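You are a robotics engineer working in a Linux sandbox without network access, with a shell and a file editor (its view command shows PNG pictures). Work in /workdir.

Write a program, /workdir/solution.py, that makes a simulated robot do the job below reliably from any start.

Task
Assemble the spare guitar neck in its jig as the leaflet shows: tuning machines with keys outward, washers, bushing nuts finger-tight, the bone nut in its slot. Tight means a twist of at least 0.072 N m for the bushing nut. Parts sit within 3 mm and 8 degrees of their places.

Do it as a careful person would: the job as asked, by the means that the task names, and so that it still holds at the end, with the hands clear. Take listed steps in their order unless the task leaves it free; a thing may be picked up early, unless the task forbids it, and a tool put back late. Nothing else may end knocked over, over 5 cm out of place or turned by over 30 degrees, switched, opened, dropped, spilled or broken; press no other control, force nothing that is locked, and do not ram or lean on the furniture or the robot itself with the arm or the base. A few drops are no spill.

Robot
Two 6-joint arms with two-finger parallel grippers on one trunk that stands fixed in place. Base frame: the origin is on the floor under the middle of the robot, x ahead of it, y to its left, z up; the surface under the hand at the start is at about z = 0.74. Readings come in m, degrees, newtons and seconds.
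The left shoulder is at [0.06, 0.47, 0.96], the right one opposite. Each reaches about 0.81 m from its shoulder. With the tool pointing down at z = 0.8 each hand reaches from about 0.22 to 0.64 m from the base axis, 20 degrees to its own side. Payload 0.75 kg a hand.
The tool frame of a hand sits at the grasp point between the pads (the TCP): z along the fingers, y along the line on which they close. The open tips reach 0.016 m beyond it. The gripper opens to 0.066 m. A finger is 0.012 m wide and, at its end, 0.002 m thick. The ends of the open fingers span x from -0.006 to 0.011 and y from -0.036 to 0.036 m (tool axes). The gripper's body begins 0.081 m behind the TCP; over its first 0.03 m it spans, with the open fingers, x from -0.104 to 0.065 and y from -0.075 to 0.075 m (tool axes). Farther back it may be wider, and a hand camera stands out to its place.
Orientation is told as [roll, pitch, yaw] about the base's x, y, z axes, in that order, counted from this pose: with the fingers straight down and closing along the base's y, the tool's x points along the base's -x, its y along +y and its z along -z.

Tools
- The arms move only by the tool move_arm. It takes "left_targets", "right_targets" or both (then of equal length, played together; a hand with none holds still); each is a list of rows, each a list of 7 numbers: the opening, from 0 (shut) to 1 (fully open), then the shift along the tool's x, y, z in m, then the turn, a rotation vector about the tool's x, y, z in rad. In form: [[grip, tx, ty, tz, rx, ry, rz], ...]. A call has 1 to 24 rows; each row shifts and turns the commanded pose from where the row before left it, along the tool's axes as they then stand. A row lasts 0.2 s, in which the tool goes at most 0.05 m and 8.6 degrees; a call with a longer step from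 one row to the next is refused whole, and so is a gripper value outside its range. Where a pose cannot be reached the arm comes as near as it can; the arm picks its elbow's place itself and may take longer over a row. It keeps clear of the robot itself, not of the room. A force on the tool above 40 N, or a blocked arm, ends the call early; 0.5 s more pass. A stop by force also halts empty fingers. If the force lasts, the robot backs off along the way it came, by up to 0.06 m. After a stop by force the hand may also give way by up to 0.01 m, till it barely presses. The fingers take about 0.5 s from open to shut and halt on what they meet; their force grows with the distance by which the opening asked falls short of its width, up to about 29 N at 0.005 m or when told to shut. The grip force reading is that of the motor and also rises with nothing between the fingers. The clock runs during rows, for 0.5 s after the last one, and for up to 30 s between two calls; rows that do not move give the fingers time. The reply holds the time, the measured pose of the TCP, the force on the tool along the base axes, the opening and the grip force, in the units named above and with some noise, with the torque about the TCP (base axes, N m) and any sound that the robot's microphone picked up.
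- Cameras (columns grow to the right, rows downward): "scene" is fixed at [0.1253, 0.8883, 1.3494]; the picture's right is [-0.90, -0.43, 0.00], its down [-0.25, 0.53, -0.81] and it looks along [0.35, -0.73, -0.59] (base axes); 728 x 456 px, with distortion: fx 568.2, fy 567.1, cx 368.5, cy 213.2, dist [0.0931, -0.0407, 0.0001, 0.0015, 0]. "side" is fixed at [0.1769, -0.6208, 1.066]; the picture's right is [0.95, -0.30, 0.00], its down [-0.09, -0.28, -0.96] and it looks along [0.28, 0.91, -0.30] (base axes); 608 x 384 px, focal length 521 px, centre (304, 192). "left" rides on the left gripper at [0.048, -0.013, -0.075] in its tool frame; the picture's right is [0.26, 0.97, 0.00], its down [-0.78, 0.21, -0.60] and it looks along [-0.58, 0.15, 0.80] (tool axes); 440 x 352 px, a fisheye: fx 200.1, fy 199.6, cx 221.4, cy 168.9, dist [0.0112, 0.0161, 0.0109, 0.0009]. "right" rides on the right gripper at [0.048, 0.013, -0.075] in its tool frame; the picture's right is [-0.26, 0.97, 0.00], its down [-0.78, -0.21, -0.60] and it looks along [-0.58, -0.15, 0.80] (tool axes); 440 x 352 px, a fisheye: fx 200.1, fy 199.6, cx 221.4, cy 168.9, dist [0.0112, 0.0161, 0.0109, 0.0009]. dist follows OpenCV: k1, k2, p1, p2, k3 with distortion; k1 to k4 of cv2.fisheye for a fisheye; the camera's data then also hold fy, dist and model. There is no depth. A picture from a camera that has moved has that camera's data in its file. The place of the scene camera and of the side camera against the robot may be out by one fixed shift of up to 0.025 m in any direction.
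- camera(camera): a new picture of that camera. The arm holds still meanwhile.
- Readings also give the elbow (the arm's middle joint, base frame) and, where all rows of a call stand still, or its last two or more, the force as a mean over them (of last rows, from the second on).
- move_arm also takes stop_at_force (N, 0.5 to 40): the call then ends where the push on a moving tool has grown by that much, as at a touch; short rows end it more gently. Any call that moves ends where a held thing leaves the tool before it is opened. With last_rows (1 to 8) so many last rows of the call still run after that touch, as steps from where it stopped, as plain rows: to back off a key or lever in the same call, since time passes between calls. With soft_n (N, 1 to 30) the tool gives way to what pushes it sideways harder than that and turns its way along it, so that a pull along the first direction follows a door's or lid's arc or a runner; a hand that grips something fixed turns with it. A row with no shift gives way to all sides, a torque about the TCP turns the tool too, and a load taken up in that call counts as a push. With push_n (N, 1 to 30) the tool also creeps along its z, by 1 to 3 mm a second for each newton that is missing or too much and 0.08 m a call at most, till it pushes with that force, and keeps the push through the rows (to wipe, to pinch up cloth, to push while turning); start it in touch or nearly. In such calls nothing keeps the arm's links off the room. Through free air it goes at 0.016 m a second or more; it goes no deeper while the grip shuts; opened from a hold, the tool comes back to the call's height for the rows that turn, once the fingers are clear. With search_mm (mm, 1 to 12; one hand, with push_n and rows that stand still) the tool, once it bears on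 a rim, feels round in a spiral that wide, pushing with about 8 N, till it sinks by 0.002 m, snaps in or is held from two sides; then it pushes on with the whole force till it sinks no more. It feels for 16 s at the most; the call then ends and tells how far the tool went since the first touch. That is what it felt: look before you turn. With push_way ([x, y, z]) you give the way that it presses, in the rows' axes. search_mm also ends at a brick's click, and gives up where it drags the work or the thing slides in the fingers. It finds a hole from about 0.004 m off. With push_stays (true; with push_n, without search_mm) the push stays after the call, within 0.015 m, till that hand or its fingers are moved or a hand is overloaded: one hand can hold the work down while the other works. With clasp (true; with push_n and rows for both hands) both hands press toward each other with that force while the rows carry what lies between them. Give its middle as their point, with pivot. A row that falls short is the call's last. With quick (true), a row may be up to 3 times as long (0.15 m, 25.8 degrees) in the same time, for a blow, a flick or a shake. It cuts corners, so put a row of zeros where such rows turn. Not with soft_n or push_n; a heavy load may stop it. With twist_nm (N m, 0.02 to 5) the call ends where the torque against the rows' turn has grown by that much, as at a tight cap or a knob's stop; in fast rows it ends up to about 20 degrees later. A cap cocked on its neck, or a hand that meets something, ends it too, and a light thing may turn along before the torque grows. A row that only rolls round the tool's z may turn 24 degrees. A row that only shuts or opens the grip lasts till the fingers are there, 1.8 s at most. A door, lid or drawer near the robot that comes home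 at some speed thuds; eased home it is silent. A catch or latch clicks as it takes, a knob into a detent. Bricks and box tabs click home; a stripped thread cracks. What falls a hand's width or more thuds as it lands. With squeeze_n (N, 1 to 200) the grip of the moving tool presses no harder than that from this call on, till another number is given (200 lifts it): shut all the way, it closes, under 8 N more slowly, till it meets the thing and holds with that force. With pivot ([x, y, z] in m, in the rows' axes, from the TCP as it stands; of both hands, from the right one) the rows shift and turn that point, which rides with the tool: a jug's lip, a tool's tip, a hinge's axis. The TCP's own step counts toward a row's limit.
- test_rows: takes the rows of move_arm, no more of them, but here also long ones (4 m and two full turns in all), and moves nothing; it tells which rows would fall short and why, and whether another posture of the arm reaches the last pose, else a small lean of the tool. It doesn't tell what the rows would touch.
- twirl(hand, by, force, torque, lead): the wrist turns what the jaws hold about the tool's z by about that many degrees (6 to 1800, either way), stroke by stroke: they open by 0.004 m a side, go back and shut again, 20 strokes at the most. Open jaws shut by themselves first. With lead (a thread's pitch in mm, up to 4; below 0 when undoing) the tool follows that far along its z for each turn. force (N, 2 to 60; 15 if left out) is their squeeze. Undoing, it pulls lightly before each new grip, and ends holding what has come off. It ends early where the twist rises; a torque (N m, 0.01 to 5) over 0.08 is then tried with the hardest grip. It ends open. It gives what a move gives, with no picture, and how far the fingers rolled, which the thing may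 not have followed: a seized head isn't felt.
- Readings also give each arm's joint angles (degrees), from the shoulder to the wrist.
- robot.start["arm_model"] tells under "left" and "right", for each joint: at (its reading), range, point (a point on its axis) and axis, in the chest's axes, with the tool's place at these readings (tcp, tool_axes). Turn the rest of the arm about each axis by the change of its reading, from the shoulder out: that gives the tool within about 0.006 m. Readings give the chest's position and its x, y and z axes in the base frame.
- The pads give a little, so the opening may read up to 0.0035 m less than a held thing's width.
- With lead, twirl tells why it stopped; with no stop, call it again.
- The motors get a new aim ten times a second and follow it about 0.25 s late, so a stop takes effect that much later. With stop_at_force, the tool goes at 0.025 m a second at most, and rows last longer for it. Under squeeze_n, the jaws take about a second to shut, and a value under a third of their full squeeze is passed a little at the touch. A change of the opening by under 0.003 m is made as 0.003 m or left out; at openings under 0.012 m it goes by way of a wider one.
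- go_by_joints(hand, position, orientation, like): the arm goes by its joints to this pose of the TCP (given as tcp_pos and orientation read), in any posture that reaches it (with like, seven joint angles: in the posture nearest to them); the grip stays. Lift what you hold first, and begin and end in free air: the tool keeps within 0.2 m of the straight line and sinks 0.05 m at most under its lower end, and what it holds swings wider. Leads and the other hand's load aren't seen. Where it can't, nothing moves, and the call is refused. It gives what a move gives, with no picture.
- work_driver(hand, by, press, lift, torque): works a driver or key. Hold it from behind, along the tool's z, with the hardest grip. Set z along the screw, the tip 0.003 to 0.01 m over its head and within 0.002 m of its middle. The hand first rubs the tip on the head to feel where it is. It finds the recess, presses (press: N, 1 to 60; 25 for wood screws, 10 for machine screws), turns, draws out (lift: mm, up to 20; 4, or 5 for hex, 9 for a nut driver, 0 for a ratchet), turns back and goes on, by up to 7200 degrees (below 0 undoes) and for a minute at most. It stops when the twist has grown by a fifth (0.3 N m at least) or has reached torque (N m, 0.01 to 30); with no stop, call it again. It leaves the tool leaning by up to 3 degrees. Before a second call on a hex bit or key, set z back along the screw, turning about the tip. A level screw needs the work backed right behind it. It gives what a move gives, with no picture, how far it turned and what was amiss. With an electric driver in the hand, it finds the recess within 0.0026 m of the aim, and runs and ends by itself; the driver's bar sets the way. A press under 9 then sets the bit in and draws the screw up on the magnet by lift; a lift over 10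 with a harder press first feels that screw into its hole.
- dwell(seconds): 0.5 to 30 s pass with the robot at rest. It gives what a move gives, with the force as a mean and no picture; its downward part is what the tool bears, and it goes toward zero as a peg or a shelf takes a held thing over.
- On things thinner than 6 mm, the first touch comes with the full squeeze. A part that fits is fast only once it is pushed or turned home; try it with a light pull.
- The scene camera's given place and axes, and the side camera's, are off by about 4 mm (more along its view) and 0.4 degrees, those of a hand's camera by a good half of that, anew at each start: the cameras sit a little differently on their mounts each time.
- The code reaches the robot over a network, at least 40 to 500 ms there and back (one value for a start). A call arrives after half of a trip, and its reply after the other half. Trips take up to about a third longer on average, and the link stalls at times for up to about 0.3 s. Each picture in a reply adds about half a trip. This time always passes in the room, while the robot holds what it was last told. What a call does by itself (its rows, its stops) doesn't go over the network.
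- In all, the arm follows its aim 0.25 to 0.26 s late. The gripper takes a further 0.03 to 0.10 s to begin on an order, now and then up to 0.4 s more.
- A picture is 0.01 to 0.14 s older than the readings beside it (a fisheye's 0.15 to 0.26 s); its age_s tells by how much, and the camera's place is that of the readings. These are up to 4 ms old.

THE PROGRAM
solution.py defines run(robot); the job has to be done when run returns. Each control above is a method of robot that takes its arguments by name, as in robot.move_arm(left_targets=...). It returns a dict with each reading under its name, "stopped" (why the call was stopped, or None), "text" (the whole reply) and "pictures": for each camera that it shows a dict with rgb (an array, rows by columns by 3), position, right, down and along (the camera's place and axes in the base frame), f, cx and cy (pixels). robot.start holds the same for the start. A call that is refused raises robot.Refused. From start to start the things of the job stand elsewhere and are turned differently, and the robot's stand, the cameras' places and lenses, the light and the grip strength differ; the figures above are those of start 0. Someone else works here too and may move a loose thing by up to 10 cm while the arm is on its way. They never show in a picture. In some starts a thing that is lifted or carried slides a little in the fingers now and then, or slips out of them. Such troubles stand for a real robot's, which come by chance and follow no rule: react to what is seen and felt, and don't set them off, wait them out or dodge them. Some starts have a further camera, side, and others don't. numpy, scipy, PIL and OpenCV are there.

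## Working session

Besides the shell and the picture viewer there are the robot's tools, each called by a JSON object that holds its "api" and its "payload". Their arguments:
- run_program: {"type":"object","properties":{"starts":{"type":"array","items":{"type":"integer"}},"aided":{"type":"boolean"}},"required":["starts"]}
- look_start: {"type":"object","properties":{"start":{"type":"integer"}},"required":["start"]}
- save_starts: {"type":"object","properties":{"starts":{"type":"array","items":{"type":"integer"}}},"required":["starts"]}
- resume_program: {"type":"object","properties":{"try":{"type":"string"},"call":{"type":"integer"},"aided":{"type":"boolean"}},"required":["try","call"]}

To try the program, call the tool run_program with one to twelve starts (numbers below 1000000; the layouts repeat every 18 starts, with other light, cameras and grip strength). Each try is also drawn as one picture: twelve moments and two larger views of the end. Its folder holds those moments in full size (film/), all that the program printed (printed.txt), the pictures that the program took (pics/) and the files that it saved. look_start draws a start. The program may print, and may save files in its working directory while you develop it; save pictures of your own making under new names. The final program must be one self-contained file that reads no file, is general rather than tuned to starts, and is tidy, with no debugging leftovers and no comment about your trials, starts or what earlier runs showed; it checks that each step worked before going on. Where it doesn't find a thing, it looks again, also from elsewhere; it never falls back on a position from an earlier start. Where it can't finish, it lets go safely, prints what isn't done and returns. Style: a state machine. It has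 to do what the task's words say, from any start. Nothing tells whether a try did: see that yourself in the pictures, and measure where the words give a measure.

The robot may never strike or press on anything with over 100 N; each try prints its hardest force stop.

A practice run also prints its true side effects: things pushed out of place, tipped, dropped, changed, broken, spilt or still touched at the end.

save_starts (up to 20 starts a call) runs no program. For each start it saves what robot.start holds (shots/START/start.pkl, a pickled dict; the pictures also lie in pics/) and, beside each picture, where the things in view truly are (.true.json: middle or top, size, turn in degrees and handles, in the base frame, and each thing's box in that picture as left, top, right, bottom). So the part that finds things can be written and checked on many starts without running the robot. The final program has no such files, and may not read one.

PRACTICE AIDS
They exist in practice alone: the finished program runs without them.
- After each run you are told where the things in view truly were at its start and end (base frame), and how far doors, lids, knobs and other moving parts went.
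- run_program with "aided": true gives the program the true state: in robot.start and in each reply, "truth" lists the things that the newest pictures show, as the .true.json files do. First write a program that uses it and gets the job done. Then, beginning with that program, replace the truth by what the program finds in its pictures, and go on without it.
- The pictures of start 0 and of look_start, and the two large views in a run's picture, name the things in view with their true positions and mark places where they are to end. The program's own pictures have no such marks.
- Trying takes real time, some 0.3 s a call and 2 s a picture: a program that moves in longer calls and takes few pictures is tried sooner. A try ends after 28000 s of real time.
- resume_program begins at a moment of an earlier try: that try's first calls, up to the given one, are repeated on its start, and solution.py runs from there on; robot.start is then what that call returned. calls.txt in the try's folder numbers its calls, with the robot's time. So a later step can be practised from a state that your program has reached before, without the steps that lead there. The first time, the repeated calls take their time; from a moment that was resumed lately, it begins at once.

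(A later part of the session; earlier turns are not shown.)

```bash
cd /workdir; cat src/e_parts.py
```

```text
# ---------------------------------------------------------------- the small parts and how they are seen

class Outline:
    """Edges by which a bright metal part is recognised; either side of an edge may be the darker one.

    No point counts for more than cap, so that one strong edge of something else does not pass for the part.
    """

    def __init__(self, *solids, cap=np.inf):
        self.solids, self.cap = solids, cap
        self.points, self.ways, self.radii, self.weights = np.zeros((0, 3)), np.zeros((0, 3)), np.zeros(0), np.zeros(0)

    def _add(self, points, ways, radius, weight):
        self.points, self.ways = np.r_[self.points, points], np.r_[self.ways, ways / norm(ways)[:, None]]
        self.radii, self.weights = np.r_[self.radii, [radius] * len(ways)], np.r_[self.weights, [weight] * len(ways)]
        return self

    def rim(self, corners, height, weight=1.0, each=1):
        """A level polygon, with so many points on each side."""
        corners = np.c_[corners, np.full(len(corners), height)]
        sides = np.repeat(np.roll(corners, -1, 0) - corners, each, 0)
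        shares = np.tile((np.arange(each) + 1) / (each + 1), len(corners))[:, None]
        return self._add(np.repeat(corners, each, 0) + shares * sides, sides, 0.0, weight)

    def rod(self, start, end, radius, weight=1.0, count=6):
        points, ways = np.linspace(start, end, count), np.tile(np.subtract(end, start), (count, 1))
        return self._add(points, ways, radius, weight)._add(points, ways, -radius, weight)

    def box(self, prism, weight=1.0, each=4):
        for start, end in zip(prism.lower, prism.upper):
            self._add(np.linspace(start, end, 5)[1:-1], np.tile(end - start, (3, 1)), 0.0, weight)
        return self.rim(prism.outline, prism.bottom, weight, each).rim(prism.outline, prism.top, weight, each)

    def seen_from(self, eye):
        """Points, directions and weights of the edges that show to an eye, given in the part's own frame."""
        sideways = np.cross(self.ways, eye - self.points)
        points = self.points + self.radii[:, None] * sideways / (norm(sideways)[:, None] + 1e-9)
        distances, shown = norm(points - eye), np.ones(len(points), bool)
        for solid in self.solids:
            entries, exits = solid.crossing(eye, (points - eye) / distances[:, None])
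            shown &= np.minimum(exits.min(0), distances) - entries.max(0) < 0.8
        return points[shown], self.ways[shown], self.weights[shown]

    def evidence(self, picture, poses):
        """For some poses near the first: the sum of the picture's edges along the outline, the weight seen and that due."""
        points, ways, weights = self.seen_from(carry(inverse(poses[0]), picture.eye))
        pixels, ahead = picture.project(carry(poses[0], [points, points + 0.1 * ways]))
        shown, sums = picture.shows(pixels), np.zeros(len(poses))
        if shown.any():
            cosine, sine = np.float32((ahead - pixels)[shown].T / (norm(ahead - pixels)[shown] + 1e-9))
            right, both, down = picture.edges(picture.project_all(poses, points[shown])).transpose(2, 0, 1)
            across = np.maximum(right * sine ** 2 - both * (2 * sine * cosine) + down * cosine ** 2, 0)
            lengthwise = np.maximum(right + down - across, 0)
            sums = np.minimum(np.log((np.sqrt(across) + 0.02) / (np.sqrt(lengthwise) + 0.02)), self.cap) @ weights[shown]
        return np.broadcast_arrays(sums, weights[shown].sum(), weights.sum())


class Glint:
    """A polished part that lies on its side mirrors the table and has no clear outline.

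    Each of its pieces shows as a busy patch in calm surroundings, with a bright streak along its middle. A piece is a
    rod, given by its ends along the part's x and z and by its radius.
    """

    def __init__(self, *pieces):
        rods = [(np.linspace(start, end, 5), radius) for start, end, radius in pieces]
        self.patches = np.array([line[:, None] + np.outer((-0.8, 0, 0.8), (line[-1] - line[0])[::-1] * [-1, 1])
                                 * radius / norm(line[-1] - line[0]) for line, radius in rods])
        grid = table_grid((-20, 50, -15, 55), 2.5).reshape(-1, 3)[:, :2]
        apart = norm(grid[:, None] - self.patches.reshape(-1, 2)).min(1)
        self.ring = grid[(apart > 5) & (apart < 7)]

    def evidence(self, picture, poses):
        up = poses[0][2, :3]
        axes = np.array([np.cross(up, Z) * np.sign(up[1]), Z])
        patches, ring = (picture.project_all(poses, points.reshape(-1, 2) @ axes + 1.5 * up)
                         for points in (self.patches, self.ring))
        if not picture.shows(patches[0]).all():
            return np.broadcast_arrays(np.zeros(len(poses)), 0.0, 1.0)
        inside, outside = (np.minimum(np.log(np.sqrt(picture.edges(pixels)[..., ::2].sum(-1)) + 0.03), -1.5)
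                           for pixels in (patches, ring[:, picture.shows(ring[0])]))
        light = np.log(picture.read(patches).mean(-1) + 30).reshape(len(poses), -1, 5, 3)
        streak = np.clip(light[..., 1] - light[..., ::2].max(-1), -0.1, 0.3)
        pieces = inside.reshape(len(poses), -1, 15).mean(2) + 2 * streak.mean(2)
        return np.broadcast_arrays(1.1 * np.tanh((pieces.mean(1) + pieces.min(1)) / 2 - outside.mean(1)), 1.0, 1.0)


def outline_scores(pictures, outline, poses):
    sums, weights, due = np.sum([outline.evidence(picture, poses) for picture in pictures], 0)
    return sums / np.maximum(weights, 0.6 * due / len(pictures))


def fit_outline(pictures, outline, pose, spread, axes=np.eye(4), rounds=7, count=400):
    """The pose at which the outline suits the pictures best, and how well.

    It is sought within about this spread along and about some axes, which are given in the part's frame.
    """
    random = np.random.default_rng(0)
    mean, root = np.zeros(6), np.diag(np.asarray(spread, float))
    for index in range(rounds):
        steps = mean + random.standard_normal((count * (3 if index == 0 else 1), 6)) @ root.T
        steps[0] = mean
        moves = np.tile(np.eye(4), (len(steps), 1, 1))
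        moves[:, :3, :3], moves[:, :3, 3] = Rotation.from_rotvec(steps[:, 3:], degrees=True).as_matrix(), steps[:, :3]
        poses = pose @ axes @ moves @ inverse(axes)
        scores = outline_scores(pictures, outline, poses)
        order = np.argsort(0.01 * ((steps / (np.asarray(spread) + 1e-3)) ** 2).sum(1) - scores)
        elite = steps[order[:12]]
        mean = elite[0] if index < 2 else elite.mean(0)
        root = np.linalg.cholesky(np.cov(elite.T) + 0.12 * root @ root.T + 1e-12 * np.eye(6))
    return poses[order[0]], float(scores[order[0]])


def stadium(half_width, half_length, count=7):
    """Corners of a rectangle whose ends along y are rounded off."""
    angles = np.linspace(0, np.pi, count)
    cap = np.c_[half_width * np.cos(angles), half_length - half_width + half_width * np.sin(angles)]
    return np.r_[cap, -cap]


def grip_at(point, yaw, lean):
    """The tool with the middle of its fingertips at a point."""
    return shift(*point) @ pointing(yaw, lean) @ shift(*-TIP)


def tip_rise(lean):
    """How far the middle of a leaning fingertip lies above its lower corner."""
    return (TIP_X[1] - TIP_X[0]) / 2 * abs(np.sin(np.radians(lean)))


def lean_of(tool):
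    """How far a tool whose fingers close level leans forward."""
    return np.degrees(np.arctan2(-tool[2, 0], -tool[2, 2]))


def corner_grip(height, rise, lean):
    """The tool with its fingertips' lower corner at a height, and their edge at most rise higher on the part's axis."""
    half, angle = (TIP_X[1] - TIP_X[0]) / 2, np.radians(lean)
    ahead = max(half * np.cos(angle) - rise / max(abs(np.tan(angle)), 1e-6), 0.0)
    return grip_at((np.sign(lean) * ahead, 0, height + tip_rise(lean)), 0, lean)


def laid(rotation, centre, height):
    """A posture: a part so turned, with its centre at a height over the origin."""
    return shift(z=height) @ rotation @ shift(*-np.array(centre))


class Part(Body):
    """A small part. Its origin lies in the middle of its underside; TURNS about z leave it as it was.

    It is sought in POSTURES, on the parts board also in those ON_BOARD, and later also in those it may have FALLEN
    into; each comes with the yaws to try. It counts as seen where its OUTLINE scores SURE and its swatch lies within
    SHADES of the table's brightness.

    The fingers come down at OPENING, within AIM of their place and PRESS beyond it, and read GRIP once they hold it.
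    It may DROOP so far if it slides in them. If it lies astray, it is pinched at its HANDLE and tipped, to within
    TIPPING_SLACK of upright.
    """

    COUNT, TURNS, AIM, PRESS, SWIVEL, SURE, DROOP, TIPPING_SLACK = 6, (0,), 0.8, 0.0, 18.0, 0.8, 0.0, 0
    POSTURES, ON_BOARD, FALLEN = [(np.eye(4), range(1))], [], []
    moves = 0

    def __init__(self, pose):
        super().__init__([], self.SOLIDS)
        self.pose, self.score, self.post, self.done = pose, 0.0, None, False

    @property
    def centre(self):
        return carry(self.pose, self.CENTRE)

    @property
    def outline(self):
        return self.LYING if lying(self.pose) else self.OUTLINE

    def level_axes(self):
        """The world's axes at the part's centre, in its own frame."""
        return inverse(self.pose) @ shift(*self.centre)

    def doubt(self):
        """Spread of a lying part's pose, in mm and degrees along and about the world's axes."""
        return np.array([0.8, 0.8, 0.3, 0, 0, 1.0])

    def turns(self, pose):
        return self.TURNS

    def grip(self, grasp):
        return self.GRIP

    def makeshifts(self):
        """Grasps that will do only for moving it."""
        return []

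    def swatch(self):
        return carry(self.pose, self.SWATCH)

    def settled(self, pose):
        """The pose into which the part falls when it is let go in this one, just over the table."""
        postures = [posture @ turn(Z, angle) for posture, _ in self.POSTURES + self.FALLEN for angle in self.TURNS]
        posture = max(postures, key=lambda posture: posture[2, :3] @ pose[2, :3])
        return upright(*carry(pose, self.CENTRE)[:2], 0, heading(pose @ inverse(posture))) @ posture


def astray(pose):
    return tilt_of(pose) > 55


def lying(pose):
    return 55 < tilt_of(pose) < 125


def axis_heading(pose):
    return np.degrees(np.arctan2(pose[1, 2], pose[0, 2]))


class Machine(Part):
    """A tuning machine; its key points along x."""

    NAME, GRIP, OPENING, AIM, HEIGHT = 'tuning machine', (16.5, 21.0), 30.0, 1.2, 41.5
    CENTRE, HANDLE, POST_GRIP, DROOP, TIPPING_SLACK = (0, 0, 5.4), (0, 0, 26), (2.5, 8.5), 22.0, 24
    SOLIDS = [Prism(rectangle(-10, 10, -10, 10), 0, 11), Prism(circle(4, 8), 11, HEIGHT),
              Prism(rectangle(10, 24, -2.5, 2.5), 4, 10), Prism(stadium(7.8, 11.3, 4) + (31, 0), 4, 10)]
    HOUSING, KEY = rectangle(-9.25, 9.25, -9.25, 9.25), stadium(7.2, 11, 9) + (31.1, 0)
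    OUTLINE = (Outline(Prism(HOUSING, 0, 10.8), Prism(KEY, 5, 9.1), Prism(circle(2.4), 10.8, HEIGHT))
               .rim(HOUSING, 10.8, each=6).rim(KEY, 9.1).rim(KEY, 5)
               .rod((12, 0, 7.4), (21, 0, 7.4), 1.85, 0.6, 4).rod((0, 0, 19), (0, 0, 37), 2.5, 0.6))
    LYING = Glint(((-8, 5.4), (8, 5.4), 5.4), ((0, 14), (0, 40), 3), ((12, 7), (36, 7), 2.8))
    SURE, SWATCH, SHADES = 0.66, [(31, y, 8) for y in (-5, 0, 5)], (-0.8, 1)
    POSTURES = [(np.eye(4), range(0, 360, 6))]
    FALLEN = [(laid(turn(Y, -2.5) @ turn(X, roll), (0, 0, 5.4), 9.8), range(0, 360, 6)) for roll in (90, -90)]

    def grip(self, grasp):
        return self.POST_GRIP if carry(grasp, TIP)[2] > 15 else self.GRIP

    def grasps(self, pose):
        return [grip_at((0, 0, 5.4 + tip_rise(lean)), yaw, lean) for yaw in (0, 180) for lean in range(-32, 41, 4)]

    def makeshifts(self):
        """By its post."""
        return [grip_at((0, 0, 22), yaw, lean) for yaw in range(0, 360, 30) for lean in range(-24, 37, 12)
                if not astray(self.pose)]


class Washer(Part):
    NAME, GRIP, OPENING, PRESS = 'washer', (12.5, 16.5), 21.0, 2.0
    THICKNESS, CENTRE, TURNS = 1.8, (0, 0, 0.9), range(0, 360, 24)
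    SOLIDS = [Prism(circle(8.2), 0, THICKNESS)]
    OUTLINE = LYING = Outline().rim(circle(7.9, 24), THICKNESS).rim(circle(4.6, 16), THICKNESS)
    SWATCH, SHADES = np.c_[circle(6.2, 8), np.full(8, THICKNESS)], (-0.95, 1)
    ON_BOARD = [(shift(z=PEG_SHOULDER - BOARD_TOP), range(1)), (laid(turn(Y, 35), CENTRE, 5.3), range(0, 360, 30))]

    def doubt(self):
        return np.array([0.8, 0.8, 0.6, 3, 3, 3] if tilt_of(self.pose) > 10 else [0.8, 0.8, 0, 0, 0, 0])

    def turns(self, pose):
        """A leaning washer, which slopes down along its x, is taken only by its level diameter."""
        return (0,) if tilt_of(pose) > 10 else self.TURNS

    def grasps(self, pose):
        """Only upright fingers, set down on the surface, catch the rim of a washer that lies flat."""
        on_peg = abs(pose[2, 3] - PEG_SHOULDER) < 2
        leans = range(12, 45, 4) if tilt_of(pose) > 10 else range(0, 29 if on_peg else 1, 4)
        return [corner_grip(0.0, 0.6, lean) for lean in leans]


class Nut(Part):
    """A bushing nut, standing on its stem; two flats of its head face along y."""

    NAME, GRIP, STEM_GRIP, OPENING = 'bushing nut', (8.5, 13.2), (6.5, 8.5), 18.0
    WIDTH, HEIGHT, STEM, TURNS = 10.4, 12.0, 7.0, range(0, 360, 60)
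    CENTRE = HANDLE = (0, 0, 9.75)
    SOLIDS = [Prism(circle(6.5, 6), 0, HEIGHT)]
    OUTLINE = (Outline(Prism(circle(5.95, 6), 7.5, HEIGHT), Prism(circle(3.85, 14), 0, 7.5))
               .rim(circle(5.95, 6), HEIGHT, each=4).rim(circle(3.05, 14), HEIGHT, 2).rim(circle(6.2, 6), 7.5, 0.3, each=4)
               .rim(circle(3.9, 14), 0, 0.7).rim(circle(3.05, 14), 0).rod((0, 0, 1), (0, 0, 6), 3.9, 0.5, 4))
    ON_POST = Outline(Prism(circle(2.5), 0, 22)).rim(circle(5.95, 6), HEIGHT, each=4).rim(circle(3.05, 14), HEIGHT)
    LYING, SHADES = Glint(((0, 1), (0, 6), 3.9), ((0, 8), (0, 11), 5.4)), (-4, -0.55)
    POSTURES = [(np.eye(4), range(0, 60, 15)), (laid(turn(X, 180), CENTRE, 2.25), range(0, 60, 15))]
    FALLEN = [(laid(turn(Y, 90) @ turn(Z, 90), CENTRE, WIDTH / 2), range(0, 360, 15))]
    strokes = 0

    def doubt(self):
        return np.array([0.8, 0.8, 0, 0, 0, 5.0])

    def swatch(self):
        """The mouth of its bore, if that faces up."""
        mouths = carry(self.pose, [(0, 0, 0), (0, 0, self.HEIGHT)])
        return mouths[mouths[:, 2] > mouths[:, 2].min() + 9]

    def grip(self, grasp):
        return self.STEM_GRIP if carry(grasp, TIP)[2] < 5 and grasp[2, 2] > 0 else self.GRIP

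    def grasps(self, pose):
        return [corner_grip(self.STEM - 1, 1.0, lean) for lean in range(0, 41, 4)]

    def makeshifts(self):
        """By the fingertips' corners: from any side if it stands, and lengthwise or crosswise if it lies."""
        yaws, height = range(0, 360, 10), 2.2 if astray(self.pose) else 0.7
        if lying(self.pose):
            yaws, height = np.add.outer(range(0, 360, 90), (-15, 0, 15)).ravel() + axis_heading(self.pose), -2
        middle = inverse(self.pose) @ shift(*carry(self.pose, (0, 0, 6.5)))
        return [middle @ turn(Z, yaw) @ corner_grip(height, 0, lean) for yaw in yaws for lean in range(-32, 41, 4)]


class Bone(Part):
    """The bone nut; it is longest along x."""

    NAME, COUNT, GRIP, OPENING, SWIVEL, HEIGHT = 'bone nut', 1, (38.0, 44.0), 52.0, 0.0, 9.3
    CENTRE = HANDLE = (0, 0, HEIGHT / 2)
    SOLIDS = [Prism(rectangle(-21, 21, -2.5, 2.5), 0, HEIGHT)]
    OUTLINE = Outline(*SOLIDS).rim(SOLIDS[0].outline, HEIGHT, each=8).rim(SOLIDS[0].outline, 0, 0.5, each=8)
    LYING = Outline(*SOLIDS, cap=1.5).box(SOLIDS[0], each=6)
    SWATCH, SHADES = [(x, 0, 8) for x in (-14, 0, 14)], (-0.4, 1)
    POSTURES, ON_BOARD = [], [(shift(z=PEDESTAL - BOARD_TOP), range(-90, 90, 6))]
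    FALLEN = [(np.eye(4), range(-90, 90, 6)), (laid(turn(X, 90), CENTRE, 2.5), range(-90, 90, 6))]

    def grasps(self, pose):
        """By its ends, above what goes into the slot."""
        return [turn(Z, yaw) @ corner_grip(5.0, 0.8, lean) for yaw in (90, -90) for lean in range(0, 41, 4)]


KINDS = (Machine, Bone, Washer, Nut)
```

```bash
cd /workdir; cat src/f_shop.py
```

```text
# ---------------------------------------------------------------- the bench: what stands where, and what can be done

TABLE = (-400, 400, -400, 800)
BACK_LEAN, FORE_LEAN = -36, 48
BERTH, DARING = 12.0, 1.5


class Bench:
    """Both arms and everything on the table."""

    def __init__(self, robot):
        self.jig, self.board, self.neck, self.rest = self.bodies = [make_jig(), make_board(), make_neck(), make_rest()]
        self.robot, self.calibration = robot, Calibration(robot.start, self.bodies)
        self.arms = [Arm(robot, side, self.calibration) for side in SIDES]
        self.left, self.right = self.arms
        self.located, self.parts, self.neck_seated = [], [], False
        self.table, self.oriented, self.lost, self.phantoms, self.failures, self.handy = None, [], [], [], [], []
        self.mislaid = set()
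        self.random, self.whim = np.random.default_rng(0), 0.0

    def look(self, arm):
        """A picture from an arm's camera, which also tells where that arm truly is."""
        picture = arm.picture()
        picture.fits = self.calibration.absorb_edges(picture, self.located)
        return picture

    def take(self, arm):
        """Send the other arm out of this one's way."""
        for other in self.arms:
            home = self.calibration.base @ shift(300, -380 * SIDES[other.side], 930) @ pointing(20 * SIDES[other.side], 0)
            if other is not arm and norm(other.pose[:3, 3] - home[:3, 3]) > 40:
                other.travel(home)
        return arm

    def supports(self):
        """What a small part may lie on."""
        return [self.jig, self.board, self.rest] + [self.neck] * self.neck_seated

    def nearer_arm(self, point):
        return min(self.arms, key=lambda arm: norm(point - self.calibration.shoulder(arm.side)))

    def known(self, kind):
        return [part for part in self.parts if isinstance(part, kind)]

    def missing(self, kind):
        return kind.COUNT - len(self.known(kind))

    def loose(self, kind):
        return [part for part in self.known(kind) if part.post is None]

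    def open_posts(self, kind):
        return [post for post in POSTS if all(part.post != post for part in self.known(kind))]

    def lose(self, part, in_vain=False):
        """Give up what was known of a part, but for the place near which it is to be sought.

        A place where a hand went in vain is less believed from now on.
        """
        self.parts.remove(part)
        self.lost.append(part)
        self.mislaid.add(type(part))
        self.phantoms += [part] * in_vain

    def mistrust(self, part):
        return sum(other.NAME == part.NAME and norm(other.centre[:2] - part.centre[:2]) < 8 for other in self.phantoms)

    def on_headstock(self, post, height=0.0, yaw=0.0):
        return upright(*carry(self.neck.pose, (*post, HEAD_THICKNESS + height)), yaw)

    def room(self, arm, pose, opening, spared, heights=(0, 10, 30)):
        """Clearance of a hand that comes down to a pose, from everything but the spared things."""
        points, needed = hand_points(arm.side, opening)
        points = np.concatenate([carry(pose, points) + height * Z for height in heights])
        needed, low = np.tile(needed, len(heights)), points[:, 2] < 75
        if not low.any():
            return 10.0
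        obstacles = [thing for thing in self.bodies + self.parts if thing not in spared]
        return min(clearance(points[low], needed[low], obstacles, points[:, 2].min() + 0.5), (points[:, 2] - needed).min() + 3)

    def relief(self, spared, cell=3.0):
        """A function that tells the height of what stands near points; a part that is not found may stand anywhere."""
        def cells(points):
            return np.clip((points[:, :2] - TABLE[::2]) / cell, 0, np.subtract(heights.shape[::-1], 1)).astype(np.int32)

        unknown = Machine if self.missing(Machine) else Nut
        heights = np.full(table_grid(TABLE, cell).shape[1::-1], unknown.HEIGHT, np.float32)
        solids = [carry(thing.pose, np.r_[prism.lower, prism.upper])
                  for thing in self.bodies + self.parts if thing is not spared for prism in thing.solids]
        for corners in sorted(solids, key=lambda corners: corners[:, 2].max()):
            cv2.fillConvexPoly(heights, cv2.convexHull(cells(corners)), float(max(corners[:, 2].max(), unknown.HEIGHT)))
        heights = cv2.dilate(heights, np.ones((9, 9)))
        return lambda points: heights.T[tuple(cells(points).T)]

    def widest(self, arm, part, pose):
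        """The opening for fingers that come or go beside a part: a wide one is less apt to brush it."""
        openings = part.OPENING + np.array([8.0, 4.0]) * (not part.PRESS)
        return next((opening for opening in openings if self.room(arm, pose, opening, [part]) > 2), part.OPENING)

    def merit(self, arm, part, grasp, poses, daring=0.0):
        """How well an arm can hold a part by a grasp in all these poses; below zero where it can't, even if it
        dares to go so much nearer to other things.

        So that the same way is not tried over and over, a pose of the tool counts for less each time that it has failed,
        and after any trouble the bench's whim blurs the merits.
        """
        if not all(arm.reaches(pose @ grasp) for pose in poses):
            return -10.0
        room = min(self.room(arm, pose @ grasp, part.OPENING, [part]) for pose in poses)
        slack = LONGEST_REACH - max(arm.stretch(pose @ grasp) for pose in poses)
        roll = abs(self.calibration.joints(arm.side, poses[0] @ grasp, exact=False)[5])
        ease = min(slack, 10) / 10 + 1.5 * abs((poses[0] @ grasp)[2, 2]) ** 4 - 0.1 * roll
        failures = sum(np.abs((tool - poses[0] @ grasp) * [25, 25, 25, 1]).max() < 8 for tool in self.failures)
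        if room < -daring:
            return room
        return (min(room, 3.0) + daring + ease) * 0.6 ** failures * (1 - self.whim * self.random.random())

    def best_turn(self, arm, part, grasp, pose):
        """Of the poses that are alike for a part, the best for a grasp, with its merit."""
        poses = [pose @ turn(Z, angle) for angle in part.turns(pose)]
        return max(((self.merit(arm, part, grasp, [pose]), pose) for pose in poses), key=lambda entry: entry[0])

    def ways(self, part, rate, grasps=None):
        """Arms and grasps for a part, the best first, each with the merit that rate gives it."""
        grasps = part.grasps(part.pose) if grasps is None else grasps
        return best_first((rate(arm, grasp), arm, grasp) for arm in self.arms for grasp in grasps)

    def best_way(self, part, ways, pose):
        """Of these ways, the best that also works where the part has this pose."""
        best = (0.0, None, None)
        for merit, arm, grasp in ways:
            if merit > best[0]:
                best = max(best, (min(merit, self.best_turn(arm, part, grasp, pose)[0]), arm, grasp), key=lambda way: way[0])
        return best

    def foreseen(self):
        """The bench as it will be with the machines and the neck in the jig, but without the loose parts."""
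        later, neck = copy.copy(self), copy.copy(self.neck)
        neck.pose = NECK_SEATED
        later.bodies = [neck if body is self.neck else body for body in self.bodies]
        later.parts = [Machine(pocket_pose(post)) for post in POSTS]
        return later

    def inside_table(self, points):
        """How far these points lie from the table's edge."""
        return (self.table.levels[2:] - points @ self.table.normals[2:].T).min(-1)

    def free_room(self, part, pose):
        """Clearance of a part that comes down to a pose, from everything else and from the table's edge."""
        corners = np.concatenate([carry(pose, part.corners) + height * Z for height in range(0, 41, 10)])
        others = [thing for thing in self.bodies + self.parts if thing is not part]
        return min(clearance(corners, 2.0, others), self.inside_table(corners).min() / 8)

    def spare_places(self, near):
        """Places on the bare table between the robot and the jig, the nearest to a point first."""
        places = table_grid((-294, -50, -220, 560), 12.0)[:, ::2].reshape(-1, 3)
        places = places[(surface(places, self.bodies) == 0) & (self.inside_table(places) > 15)]
        return places[np.argsort(norm(places[:, :2] - near[:2]))]

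    def stopover(self, part, rate):
        """How to take a part and where to put it down, so that it can be taken on well: merit, arm, grasp, pose."""
        first_ways, last_ways = self.takings(part), self.ways(part, rate, part.grasps(np.eye(4)))
        between = np.mean([self.calibration.shoulder(side) for side in SIDES], 0) + 330 * X
        best = (0.0, None, None, None)
        for count, place in enumerate(self.spare_places(between) if first_ways and last_ways else []):
            for yaw in range(0, 360 // len(part.TURNS), 15):
                pose = upright(*place, yaw)
                room = self.free_room(part, pose)
                if room > best[0]:
                    onward = self.best_way(part, last_ways, pose)[0]
                    if onward > best[0]:
                        merit, arm, grasp = self.best_way(part, first_ways, pose)
                        best = max(best, (min(merit, onward, room), arm, grasp, pose), key=lambda way: way[0])
            if best[0] > 0 and best[0] > min(3.5, first_ways[0][0], last_ways[0][0]) - count / 40:
                break
        merit, arm, grasp, pose = best
        return merit, arm, grasp, self.best_turn(arm, part, grasp, pose)[1] if merit else None

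    def resting_poses(self, arm, part, grasp, lean):
        """Roomy poses on the table in which an arm can set a part down with its tool at a lean, the nearest first."""
        later = self.foreseen()
        others = later.parts + [other for other in self.parts if other is not part]
        for place in self.spare_places(part.centre):
            roomy = min(clearance(place + np.c_[circle(14), np.full(12, height)], 0, later.bodies + later.parts)
                        for height in (2, 25)) > 9 and self.inside_table(place) > 35
            for yaw in sorted(range(-180, 180, 15), key=abs) * bool(roomy):
                tool = pointing(arm.bearing(place) + yaw, lean)
                pose = tool @ inverse(grasp)
                lowest = np.r_[carry(pose, part.corners), carry(tool, TIP_CORNERS)][:, 2].min()
                pose = shift(*(place - carry(pose, part.CENTRE))[:2], -lowest) @ pose
                if (arm.reaches(shift(z=SAFE_HEIGHT) @ pose @ grasp) and self.free_room(part, pose) > 4.5
                        and all(gap(type(part)(pose), other) > BERTH + 6 for other in others)
                        and self.merit(arm, part, grasp, [pose]) > 3.5 * (1 - self.whim)):
                    yield pose

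    def pinches(self, part, pose, side, leans):
        """Ways to pinch a part that lies astray, with the tool facing where the part's axis points, or turned aside."""
        inverted = tilt_of(pose) > 160
        yaws = heading(pose) + np.array(part.TURNS) if inverted else [axis_heading(pose)]
        ways = []
        for yaw, lean in itertools.product(np.add(yaws, side), leans):
            point = carry(pose, part.HANDLE) + 2.5 * pointing(yaw, lean)[:3, 2]
            point[2] = max(point[2], surface(point, self.supports()) + 0.4 + tip_rise(lean))
            grasp = inverse(pose) @ grip_at(point, yaw, lean)
            ways += [(self.merit(arm, part, grasp, [pose, shift(z=40) @ pose]), arm, grasp) for arm in self.arms]
        return best_first(ways)

    def tippings(self, part, pose):
        """Ways to tip a part by nearly a quarter turn: it is taken with the hand leaning back and set down with it
        leaning forward, or the other way round. Each gives the arm, the grasp and the lean at the end."""
        for less in range(0, part.TIPPING_SLACK + 1, 8):
            for side, first, last in ((0, BACK_LEAN + less, FORE_LEAN), (180, FORE_LEAN - less, BACK_LEAN)):
                yield from ((arm, grasp, last) for _, arm, grasp in self.pinches(part, pose, side, [first])[:3])

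    def takings(self, part, makeshifts=True):
        """All ways to take a part as it lies, the best first."""
        if astray(part.pose):
            ways = [way for side in (0, 180) for way in self.pinches(part, part.pose, side, range(-32, 45, 4))]
        else:
            ways = self.ways(part, lambda arm, grasp: self.best_turn(arm, part, grasp, part.pose)[0])
        if makeshifts and max((way[0] for way in ways), default=0) < 4:
            poses = [part.pose, shift(z=40) @ part.pose]
            ways += self.ways(part, lambda arm, grasp: 0.6 * self.merit(arm, part, grasp, poses, DARING), part.makeshifts())
        return best_first(ways)

    def rearrangement(self, part):
        """A move that leaves a part lying better, if there is one: arm, grasp and the pose in which to set it down.

        One that lies astray is tipped. Any other, or one that can't be tipped where it lies, is taken to a roomy place.
        """
        moves = [(arm, grasp, lean_of(part.pose @ grasp)) for _, arm, grasp in self.takings(part)[:4]]
        for arm, grasp, lean in itertools.chain(self.tippings(part, part.pose) if astray(part.pose) else [], moves):
            for pose in self.resting_poses(arm, part, grasp, lean):
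                then = part.settled(pose)
                changed = abs(tilt_of(then) - tilt_of(part.pose)) > 30 or norm(carry(then, part.CENTRE) - part.centre) > 25
                if changed and (not astray(then) or all(any(self.tippings(part, nudge(then, [0, 0, 0, 0, 0, yaw])))
                                                        for yaw in (-0.15, 0.15))):
                    return arm, grasp, pose
        return None

    def haven(self, washer):
        """The nearest place, at best on its own level, at which upright fingers could take a flat washer."""
        start, grasp = washer.pose[:3, 3], washer.grasps(np.eye(4))[0]
        places = table_grid((-160, 160, -160, 160), 8.0).reshape(-1, 3) + start
        places[:, 2] = surface(places, self.supports())
        for place in places[np.argsort(norm((places - start) * [1, 1, 4]))]:
            arm = self.nearer_arm(place)
            if (place[2] < start[2] + 1 and arm.stretch(shift(*place) @ grasp) < LONGEST_REACH - 14
                    and np.ptp(surface(place + np.c_[circle(9), np.zeros(12)], self.supports())) < 1
                    and self.free_room(washer, shift(*place + 4 * Z)) > 0
                    and self.best_turn(arm, washer, grasp, shift(*place))[0] > 3.5):
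                return place
        return start

    def slides(self, washer):
        """Straight ways along which a flat washer can slide, each with how much nearer it comes to its haven."""
        others = [thing for thing in self.bodies + self.parts if thing is not washer]
        start, haven = washer.pose[:3, 3], self.haven(washer)
        around = np.c_[circle(14 if haven[2] < start[2] - 3 else 4), np.zeros(12)]

        def room(way):
            return clearance(washer.centre + way + np.c_[circle(8.2, 24), np.zeros(24)], 0, others, start[2] + 1)

        for direction in circle(4, 36):
            for way in np.outer(range(1, 26), np.r_[direction, 0]):
                if room(way) < min(room(0 * way), 0) - 0.3:
                    break
                levels = surface(start + way + around, self.supports())
                left = np.hypot(norm((haven - start - way)[:2]), 4 * np.abs(levels - haven[2]).max())
                yield norm((haven - start) * [1, 1, 4]) - left - 2, way
                if levels.max() < start[2] - 3:
                    break

    def dragging(self, washer):
        """How to drag a flat washer by a fingertip in its hole, if that helps: the arm, the tool's pose and the way."""
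        for _, way in best_first(self.slides(washer))[:40]:
            for lean, yaw, arm in itertools.product((28, 36, 20), (0, 20, -20, 45, -45, 70, -70), self.arms):
                tool = upright(*washer.pose[:3, 3], arm.bearing(washer.centre) + yaw) @ shift(-0.8) @ corner_grip(0, 0, lean)
                poses = [shift(*way * share) @ tool for share in np.linspace(0, 1, 2 + int(norm(way) / 8))]
                if (all(map(arm.reaches, poses + [shift(z=40) @ tool]))
                        and all(self.room(arm, pose, 0, [washer]) > 0 for pose in poses)):
                    return arm, tool, way
        return None

    def neighbours(self, parts):
        return [other for other in self.parts if other.post is None and other not in parts
                and any(gap(other, part) < 25 for part in parts)]

    def in_the_way(self):
        """Loose parts that crowd an empty pocket, and those that can hardly be taken once the machines and the neck are in."""
        later, seats = self.foreseen(), [Machine(pocket_pose(post)) for post in self.open_posts(Machine)[:1]]
        for part in self.parts:
            if part.post is None and any(gap(part, seat) < BERTH for seat in seats):
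                yield part
        for part in self.loose(Nut) + self.loose(Washer):
            then = 3 if part in self.handy else max((way[0] for way in later.takings(part, False)), default=0)
            if then >= 3:
                self.handy.append(part)
            elif max((way[0] for way in self.takings(part)), default=0) > then + 0.5:
                yield part

    def choose(self, parts, posts, rate):
        """The next move for parts of one kind, if any: part, post, arm, grasp and, if it goes in two stages, a stopover.

        The parts are shared out among the posts so that as many as possible go straight there.
        """
        rates = [remembered(functools.partial(rate, post)) for post in posts]
        plans = []
        for part in parts:
            taking = remembered(lambda arm, grasp: self.best_turn(arm, part, grasp, part.pose)[0])
            plans.append([(self.ways(part, lambda arm, grasp: giving(arm, grasp) > 0 and min(
                giving(arm, grasp), taking(arm, grasp))) + [(0.0, None, None)])[0] for giving in rates])
        merits = np.array([[plan[0] for plan in row] for row in plans])
        pairs = sorted(zip(*linear_sum_assignment(-np.sqrt(merits))), key=lambda pair: pair[1])
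        for row, column in pairs:
            if merits[row, column] > 2.5:
                return parts[row], posts[column], *plans[row][column][1:], None
        row, column = np.unravel_index(merits.argmax(), merits.shape)
        best = (merits[row, column], parts[row], posts[column], *plans[row][column][1:], None)
        for row in sorted(range(len(parts)), key=lambda row: -parts[row].pose[1, 3]):
            column = dict(pairs).get(row, 0)
            merit, *move = self.stopover(parts[row], rates[column])
            best = max(best, (0.7 * merit, parts[row], posts[column], *move), key=lambda plan: plan[0])
            if best[0] > 2:
                break
        return best[1:] if best[0] > 0 else None


def best_first(ways):
    return sorted((way for way in ways if way[0] > 0), key=lambda way: -way[0])


def gap(first, second):
    """About how far two things lie apart, up to 30 mm."""
    return 20 + min(clearance(carry(one.pose, one.corners), 20, [other]) for one, other in ((first, second), (second, first)))


def remembered(rate):
    """The same rating of an arm and a grasp, worked out only once for each."""
    known = {}

    def recall(arm, grasp):
        key = arm.side, grasp.tobytes()
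        if key not in known:
            known[key] = rate(arm, grasp)
        return known[key]

    return recall
```

```bash
cd /workdir; cat src/g_skills.py
```

```text
# ---------------------------------------------------------------- handling parts

def sight(pictures, part, spread):
    """Correct a part's pose from pictures of it; tells whether they show it there."""
    pose, part.score = fit_outline(pictures, part.outline, part.pose, spread, part.level_axes())
    debug('sight', part.NAME, (step_between(part.pose, pose) * [1, 1, 1, 57, 57, 57]).round(1), round(part.score, 2))
    if part.score > 0.7 * part.SURE:
        part.pose = pose
    return part.score > 0.7 * part.SURE


def inspect(bench, arm, part):
    """Look at a part from close by, as it may have been moved or misjudged. Tells whether it lies about as expected."""
    pictures, expected = [bench.look(arm)], part.pose
    seen = sight(pictures, part, 2 * part.doubt())
    if not seen or isinstance(part, Nut):
        places = table_grid((-6, 6.1, -6, 6.1), 1.0).reshape(-1, 3) + part.centre
        places[:, 2] = surface(places, bench.supports())
        rivals = [rival for rival in recognise(bench, pictures, type(part), places, True) if rival.score > 0.9 * part.SURE]
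        debug('rivals', [(round(100 * rival.score), round(tilt_of(rival.pose))) for rival in rivals])
        best = max(rivals, key=lambda rival: rival.score, default=None)
        if best is not None and best.score > part.score + (0.1 if astray(part.pose) else 0.2):
            part.pose = best.pose
        elif not seen:
            bench.lose(part, True)
            raise Trouble(f'a {part.NAME} is not where it was')
    step = step_between(expected, part.pose)
    return norm(step[:3]) < 4 and np.degrees(norm(step[3:])) < 14


def centred(held):
    """A part's pose in the hand once the pads have drawn it to their middle and squared its faces along y."""
    facing = np.sign(held[1, 1]) * (abs(held[1, 1]) > 0.93)
    return nudge(held, np.r_[0, -held[1, 3], 0, np.cross(facing * held[:3, 1], Y)])


def in_hand(bench, arm):
    """Look how a part lies in the hand, where it may have slid or swivelled between the pads; tells whether it's seen.

    One picture can't tell a slide along the line of sight, so none is sought.
    """
    picture, part, held = bench.look(arm), arm.load, arm.held
    if not arm.holds():
        raise Trouble(f'the fingers have lost a {part.NAME}')
    pinch = carry(held, carry(inverse(held), TIP - 2 * Z) * Z)
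    ray = pinch - bench.calibration.mount(arm.side)[:3, 3]
    axes = inverse(held) @ shift(*pinch) @ turn(Y, np.degrees(np.arctan2(ray[0], ray[2])))
    pose, score = fit_outline([picture], part.OUTLINE, arm.load_pose, (1, 0.15, 0, 0, 0, 0), axes)
    swivelled, its_score = fit_outline([picture], part.OUTLINE, arm.load_pose, (1.5, 0.15, 0, 0, part.SWIVEL, 0), axes, count=800)
    angle = np.degrees(norm(step_between(pose, swivelled)[3:]))
    if angle > 4 and its_score > score + 0.12 + angle / 150:
        pose, score = swivelled, its_score
    debug('in hand', (step_between(np.eye(4), inverse(arm.load_pose) @ pose) * [1, 1, 1, 57, 57, 57]).round(1), round(score * 100), round(its_score * 100))
    if score > 0.2:
        part.pose, arm.held = pose, inverse(arm.pose) @ pose
    return score > 0.2


def check_hand(bench, arm):
    if not in_hand(bench, arm):
        raise Trouble(f'a {arm.load.NAME} does not lie well in the hand')


def pick(bench, arm, part, grasp):
    """Take a part and lift it. Tells whether it did; it doesn't if the part proves to lie otherwise."""
    if not astray(part.pose):
        part.pose = bench.best_turn(arm, part, grasp, part.pose)[1]
    planned, centre = part.pose @ grasp, part.centre

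    def tool():
        """The tool at the part as it is now seen, but not turned along with it if that leaves it no room or reach."""
        grasps = grasp, inverse(part.pose) @ shift(*part.centre - centre) @ planned
        return part.pose @ max(grasps, key=lambda way: min(bench.merit(arm, part, way, [part.pose], DARING), 2.5))

    opening = bench.widest(arm, part, planned)
    bench.take(arm).travel(shift(z=40) @ planned, opening)
    if not inspect(bench, arm, part):
        return False
    arm.slide(arm.standoff(tool()))
    sight([bench.look(arm)], part, part.doubt())
    aim = tool()
    bench.failures.append(aim)
    miss = arm.land(aim, part.AIM, press=part.PRESS)
    debug('landed', miss)
    if norm(miss[:2]) > 3 or miss[2] > 2.5:
        bench.lose(part)
        raise Trouble(f'the fingers do not get down round a {part.NAME}')
    if part.PRESS:
        arm.stay()
    arm.set_opening(0)
    debug('picked', (inverse(arm.pose) @ part.pose)[:3, 3] - inverse(grasp)[:3, 3], arm.opening)
    if isinstance(part, Nut) and arm.reads((Nut.STEM_GRIP[0], Nut.GRIP[1])) and not arm.reads(part.grip(grasp)):
        part.pose = part.pose @ shift(z=Nut.HEIGHT) @ turn(Y, 180)
        arm.set_opening(opening)
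        return False
    if not arm.reads(part.grip(grasp)):
        arm.set_opening(opening)
        bench.lose(part, True)
        raise Trouble(f'the fingers have missed a {part.NAME}')
    arm.seize(part, centred(inverse(arm.pose) @ part.pose))
    arm.slide(shift(z=15) @ arm.pose)
    in_hand(bench, arm)
    bench.failures.pop()
    return True


def convey(bench, arm, goal, pace=16.0):
    """Carry a part gently to a pose, no higher than what stands in the way asks, so that a fall does little harm."""
    relief, poses = bench.relief(arm.load), arm.sweep(arm.pose, goal, pace)
    bulks = [arm.bulk(pose) for pose in poses]
    heights = np.array([pose[2, 3] + (relief(bulk) - bulk[:, 2]).max() for pose, bulk in zip(poses, bulks)]) + 9 + arm.load.DROOP
    heights[[0, -1]] = np.maximum(heights[[0, -1]], [arm.pose[2, 3], goal[2, 3]])
    apart = np.abs(np.subtract.outer(range(len(poses)), range(len(poses))))
    arm.pass_through(poses, (heights - 0.6 * pace * np.maximum(apart - 1, 0)).max(1), goal, None, pace)


def release(bench, arm):
    """Let go without a jerk and draw the hand up."""
    part, arm.load = arm.load, None
    arm.set_opening(bench.widest(arm, part, arm.pose))
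    arm.slide(shift(z=30) @ arm.pose)


def put_down(bench, arm, pose, look=True):
    """Set the part that an arm holds down on the bare table."""
    part = arm.load
    convey(bench, arm, arm.standoff(pose @ inverse(arm.held)))
    planned = pose @ inverse(arm.held)
    if look:
        in_hand(bench, arm)
    tool = max((pose @ inverse(arm.held), planned), key=arm.reaches)
    lowest = np.r_[carry(tool @ arm.held, part.corners), carry(tool, TIP_CORNERS)][:, 2].min()
    miss = arm.land(shift(z=-lowest) @ tool, 2.0, press=2.0, tries=1 + look)
    debug('put down', arm.load_pose[:3, 3], round(tilt_of(arm.load_pose)), miss)
    part.pose = part.settled(arm.load_pose)
    release(bench, arm)


def set_aside(bench, arm):
    """Empty a hand after a trouble: put down the part that it holds, or take note that it's gone.

    A machine that has slid through the fingers mostly hangs by its post, turned any way.
    """
    part, known = arm.load, arm.holds()
    if part.post is not None:
        return release(bench, arm)
    if not known and isinstance(part, Machine) and arm.reads(Machine.POST_GRIP):
        arm.seize(part, arm.held @ shift(z=carry(inverse(arm.held), TIP)[2] - 29))
        part.corners = np.r_[part.corners, np.c_[circle(30), np.zeros(12)]]
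    part.pose, grasp = arm.load_pose, inverse(arm.held)
    leans = sorted(range(-32, 45, 4), key=lambda lean: abs(lean - lean_of(part.settled(part.pose) @ grasp))) * arm.holds()
    pose = next((pose for lean in leans for pose in bench.resting_poses(arm, part, grasp, lean)), None)
    if pose is None:
        release(bench, arm)
    else:
        put_down(bench, arm, pose, known)
    if pose is None or not known:
        bench.lose(part)


def drag(bench, washer, arm, tool, way):
    """Drag a washer along with the shut fingers' corner in its hole, and look where it has got to."""
    hook = inverse(washer.pose) @ tool
    bench.take(arm).travel(shift(z=40) @ tool, washer.OPENING)
    if inspect(bench, arm, washer):
        arm.set_opening(0)
        miss = arm.land(washer.pose @ hook, washer.AIM, press=washer.PRESS)
        washer.pose = shift(*way) @ washer.pose
        bench.lose(washer)
        aim = shift(*3 * way / norm(way) - 3 * Z) @ washer.pose @ hook
        arm.work([aim])
        arm.work([shift(*(carry(aim, TIP) - carry(arm.pose, TIP))[:2]) @ aim])
        debug('dragged', miss, carry(arm.pose, TIP) - carry(washer.pose @ hook, TIP))
        arm.stay()
        arm.slide(shift(z=30) @ arm.pose)
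        search_near(bench, bench.lost.pop())


def rearrange(bench, parts):
    """Move the first of these parts that can be moved to where it lies better; tells whether there was one."""
    for part in parts:
        move = bench.rearrangement(part) if part.moves < 6 else None
        if move is not None:
            arm, grasp, pose = move
            debug('fetch', 'aside', part.NAME, part.pose[:3, 3], round(tilt_of(part.pose)), arm.side, round(lean_of(part.pose @ grasp)), pose[:2, 3].round(), round(lean_of(pose @ grasp)))
            part.moves += 1
            if pick(bench, arm, part, grasp):
                put_down(bench, arm, pose)
            return True
        stranded = isinstance(part, Washer) and tilt_of(part.pose) < 10 and not bench.takings(part)
        move = bench.dragging(part) if stranded else None
        if move is not None:
            debug('fetch', 'drag', part.pose[:3, 3], move[0].side, round(lean_of(move[1])), move[2])
            drag(bench, part, *move)
            return True
    return False


def fetch(bench, kind, posts, rate):
    """Get a part of this kind into a hand that can take it to one of the posts; returns the arm and the post."""
    for _ in range(12):
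        parts = bench.loose(kind)
        if not parts:
            raise Missing(f'no loose {kind.NAME} is in sight')
        ready = [part for part in parts if not astray(part.pose)]
        plan = ready and bench.choose(ready, posts, rate)
        if plan:
            part, post, arm, grasp, stopover = plan
            debug('fetch', kind.NAME, part.pose[:3, 3], round(tilt_of(part.pose)), post, arm.side, round(lean_of(part.pose @ grasp)), None if stopover is None else stopover[:2, 3].round())
            if pick(bench, arm, part, grasp):
                if stopover is None:
                    return arm, post
                put_down(bench, arm, stopover)
        elif not rearrange(bench, parts + bench.neighbours(parts)):
            break
    for part in bench.loose(kind):
        bench.lose(part, True)
    raise Trouble(f'no {kind.NAME} can be brought to its place')


# ---------------------------------------------------------------- tuning machines

FRESH_SLACK, POST_SLACK = 2.8, 4.6


def cornered(arm, seat, tilt, inset, height):
    """A machine tipped onto the corner away from its key and toward the arm, so far in from the pocket's corner."""
    side = np.sign((arm.calibration.shoulder(arm.side) - seat[:3, 3]) @ seat[:3, 1])
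    corner = np.array([-9.6, 9.6 * side, 0])
    return (seat @ shift(*corner) @ shift(inset, -side * inset, height) @ turn(Y, -tilt) @ turn(X, -side * tilt)
            @ shift(*-corner))


def seat_machine(bench, arm, seat):
    """Dip one corner into the pocket, slide it against both walls and stand the machine up there."""
    def tool(*stage):
        return cornered(arm, seat, *stage) @ inverse(arm.held)

    convey(bench, arm, shift(z=16) @ seat @ inverse(arm.held))
    for attempt, inset in enumerate((3, 5, 4, 6)):
        check_hand(bench, arm)
        if bench.room(arm, tool(0, 0, 0), round(arm.opening), [arm.load]) < -2:
            raise Trouble('a tuning machine has swivelled in the hand')
        arm.approach(tool(7, inset, 0))
        arm.glide(tool(7, inset, 0), free=False)
        arm.work([tool(7, -3.5, -1), tool(4, -3.5, -2), tool(0, -3.5, -5), tool(0, 0, -6)], pace=3)
        off = inverse(seat) @ arm.load_pose
        debug('seat', off[:3, 3], round(tilt_of(off), 1), round(heading(off), 1))
        if norm(off[:2, 3]) < 2.2 + 0.5 * attempt and off[2, 3] < 2.1:
            arm.stay()
            arm.load.pose = seat
            return release(bench, arm)
        arm.work([shift(z=8) @ arm.pose])
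        arm.slide(shift(z=16) @ seat @ inverse(arm.held))
    raise Trouble('a tuning machine does not go into its pocket')


def stands_in_pocket(pictures, machine, slack):
    """Look whether a machine stands flat in its pocket, with the top of its post within some slack of its place.

    If it doesn't, it keeps the pose in which it is seen.
    """
    seat = machine.pose = pocket_pose(machine.post)
    seen = sight(pictures, machine, (0.8, 0.8, 0.8, 3, 3, 2))
    off = inverse(seat) @ machine.pose
    debug('machine', machine.post, off[:3, 3], round(tilt_of(off), 1), round(heading(off), 1), carry(off, (0, 0, 35))[:2])
    machine.done = seen and off[2, 3] < 1.6 and norm(carry(off, (0, 0, 35))[:2]) < slack
    machine.pose = seat if machine.done else machine.pose
    return machine.done


def check_machines(bench, newest=None):
    """Look from several sides whether the machines in the jig stand flat; any other counts as loose again."""
    pictures = look_over(bench, [np.array([x, y, 20.0]) for x in (-25, 25) for y in (-25, 25)], distance=170)
    amiss = [machine for machine in bench.known(Machine)
             if machine.post and not stands_in_pocket(pictures, machine, FRESH_SLACK if machine is newest else POST_SLACK)]
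    for machine in amiss:
        machine.post = None
        if machine.score < 0.7 * machine.SURE:
            bench.lose(machine)
    if amiss:
        raise Trouble('a tuning machine does not stand flat in its pocket')


def fit_machine(bench, post):
    """Put a machine into a pocket, or take out the last one that was to follow it if the hand has no room there."""
    seat, model = pocket_pose(post), Machine(np.eye(4))

    def rate(_, arm, grasp):
        return bench.merit(arm, model, grasp, [seat, cornered(arm, seat, 7, 2.5, 2)])

    later = [machine for other in POSTS[POSTS.index(post):] for machine in bench.known(Machine) if machine.post == other]
    if later and not bench.ways(model, functools.partial(rate, post)):
        later[-1].post, later[-1].done = None, False
        if rearrange(bench, later[-1:]):
            return
    arm, _ = fetch(bench, Machine, [post], rate)
    machine = arm.load
    seat_machine(bench, arm, seat)
    machine.post = post
    if not stands_in_pocket([bench.look(arm)], machine, FRESH_SLACK):
        check_machines(bench, machine)
```

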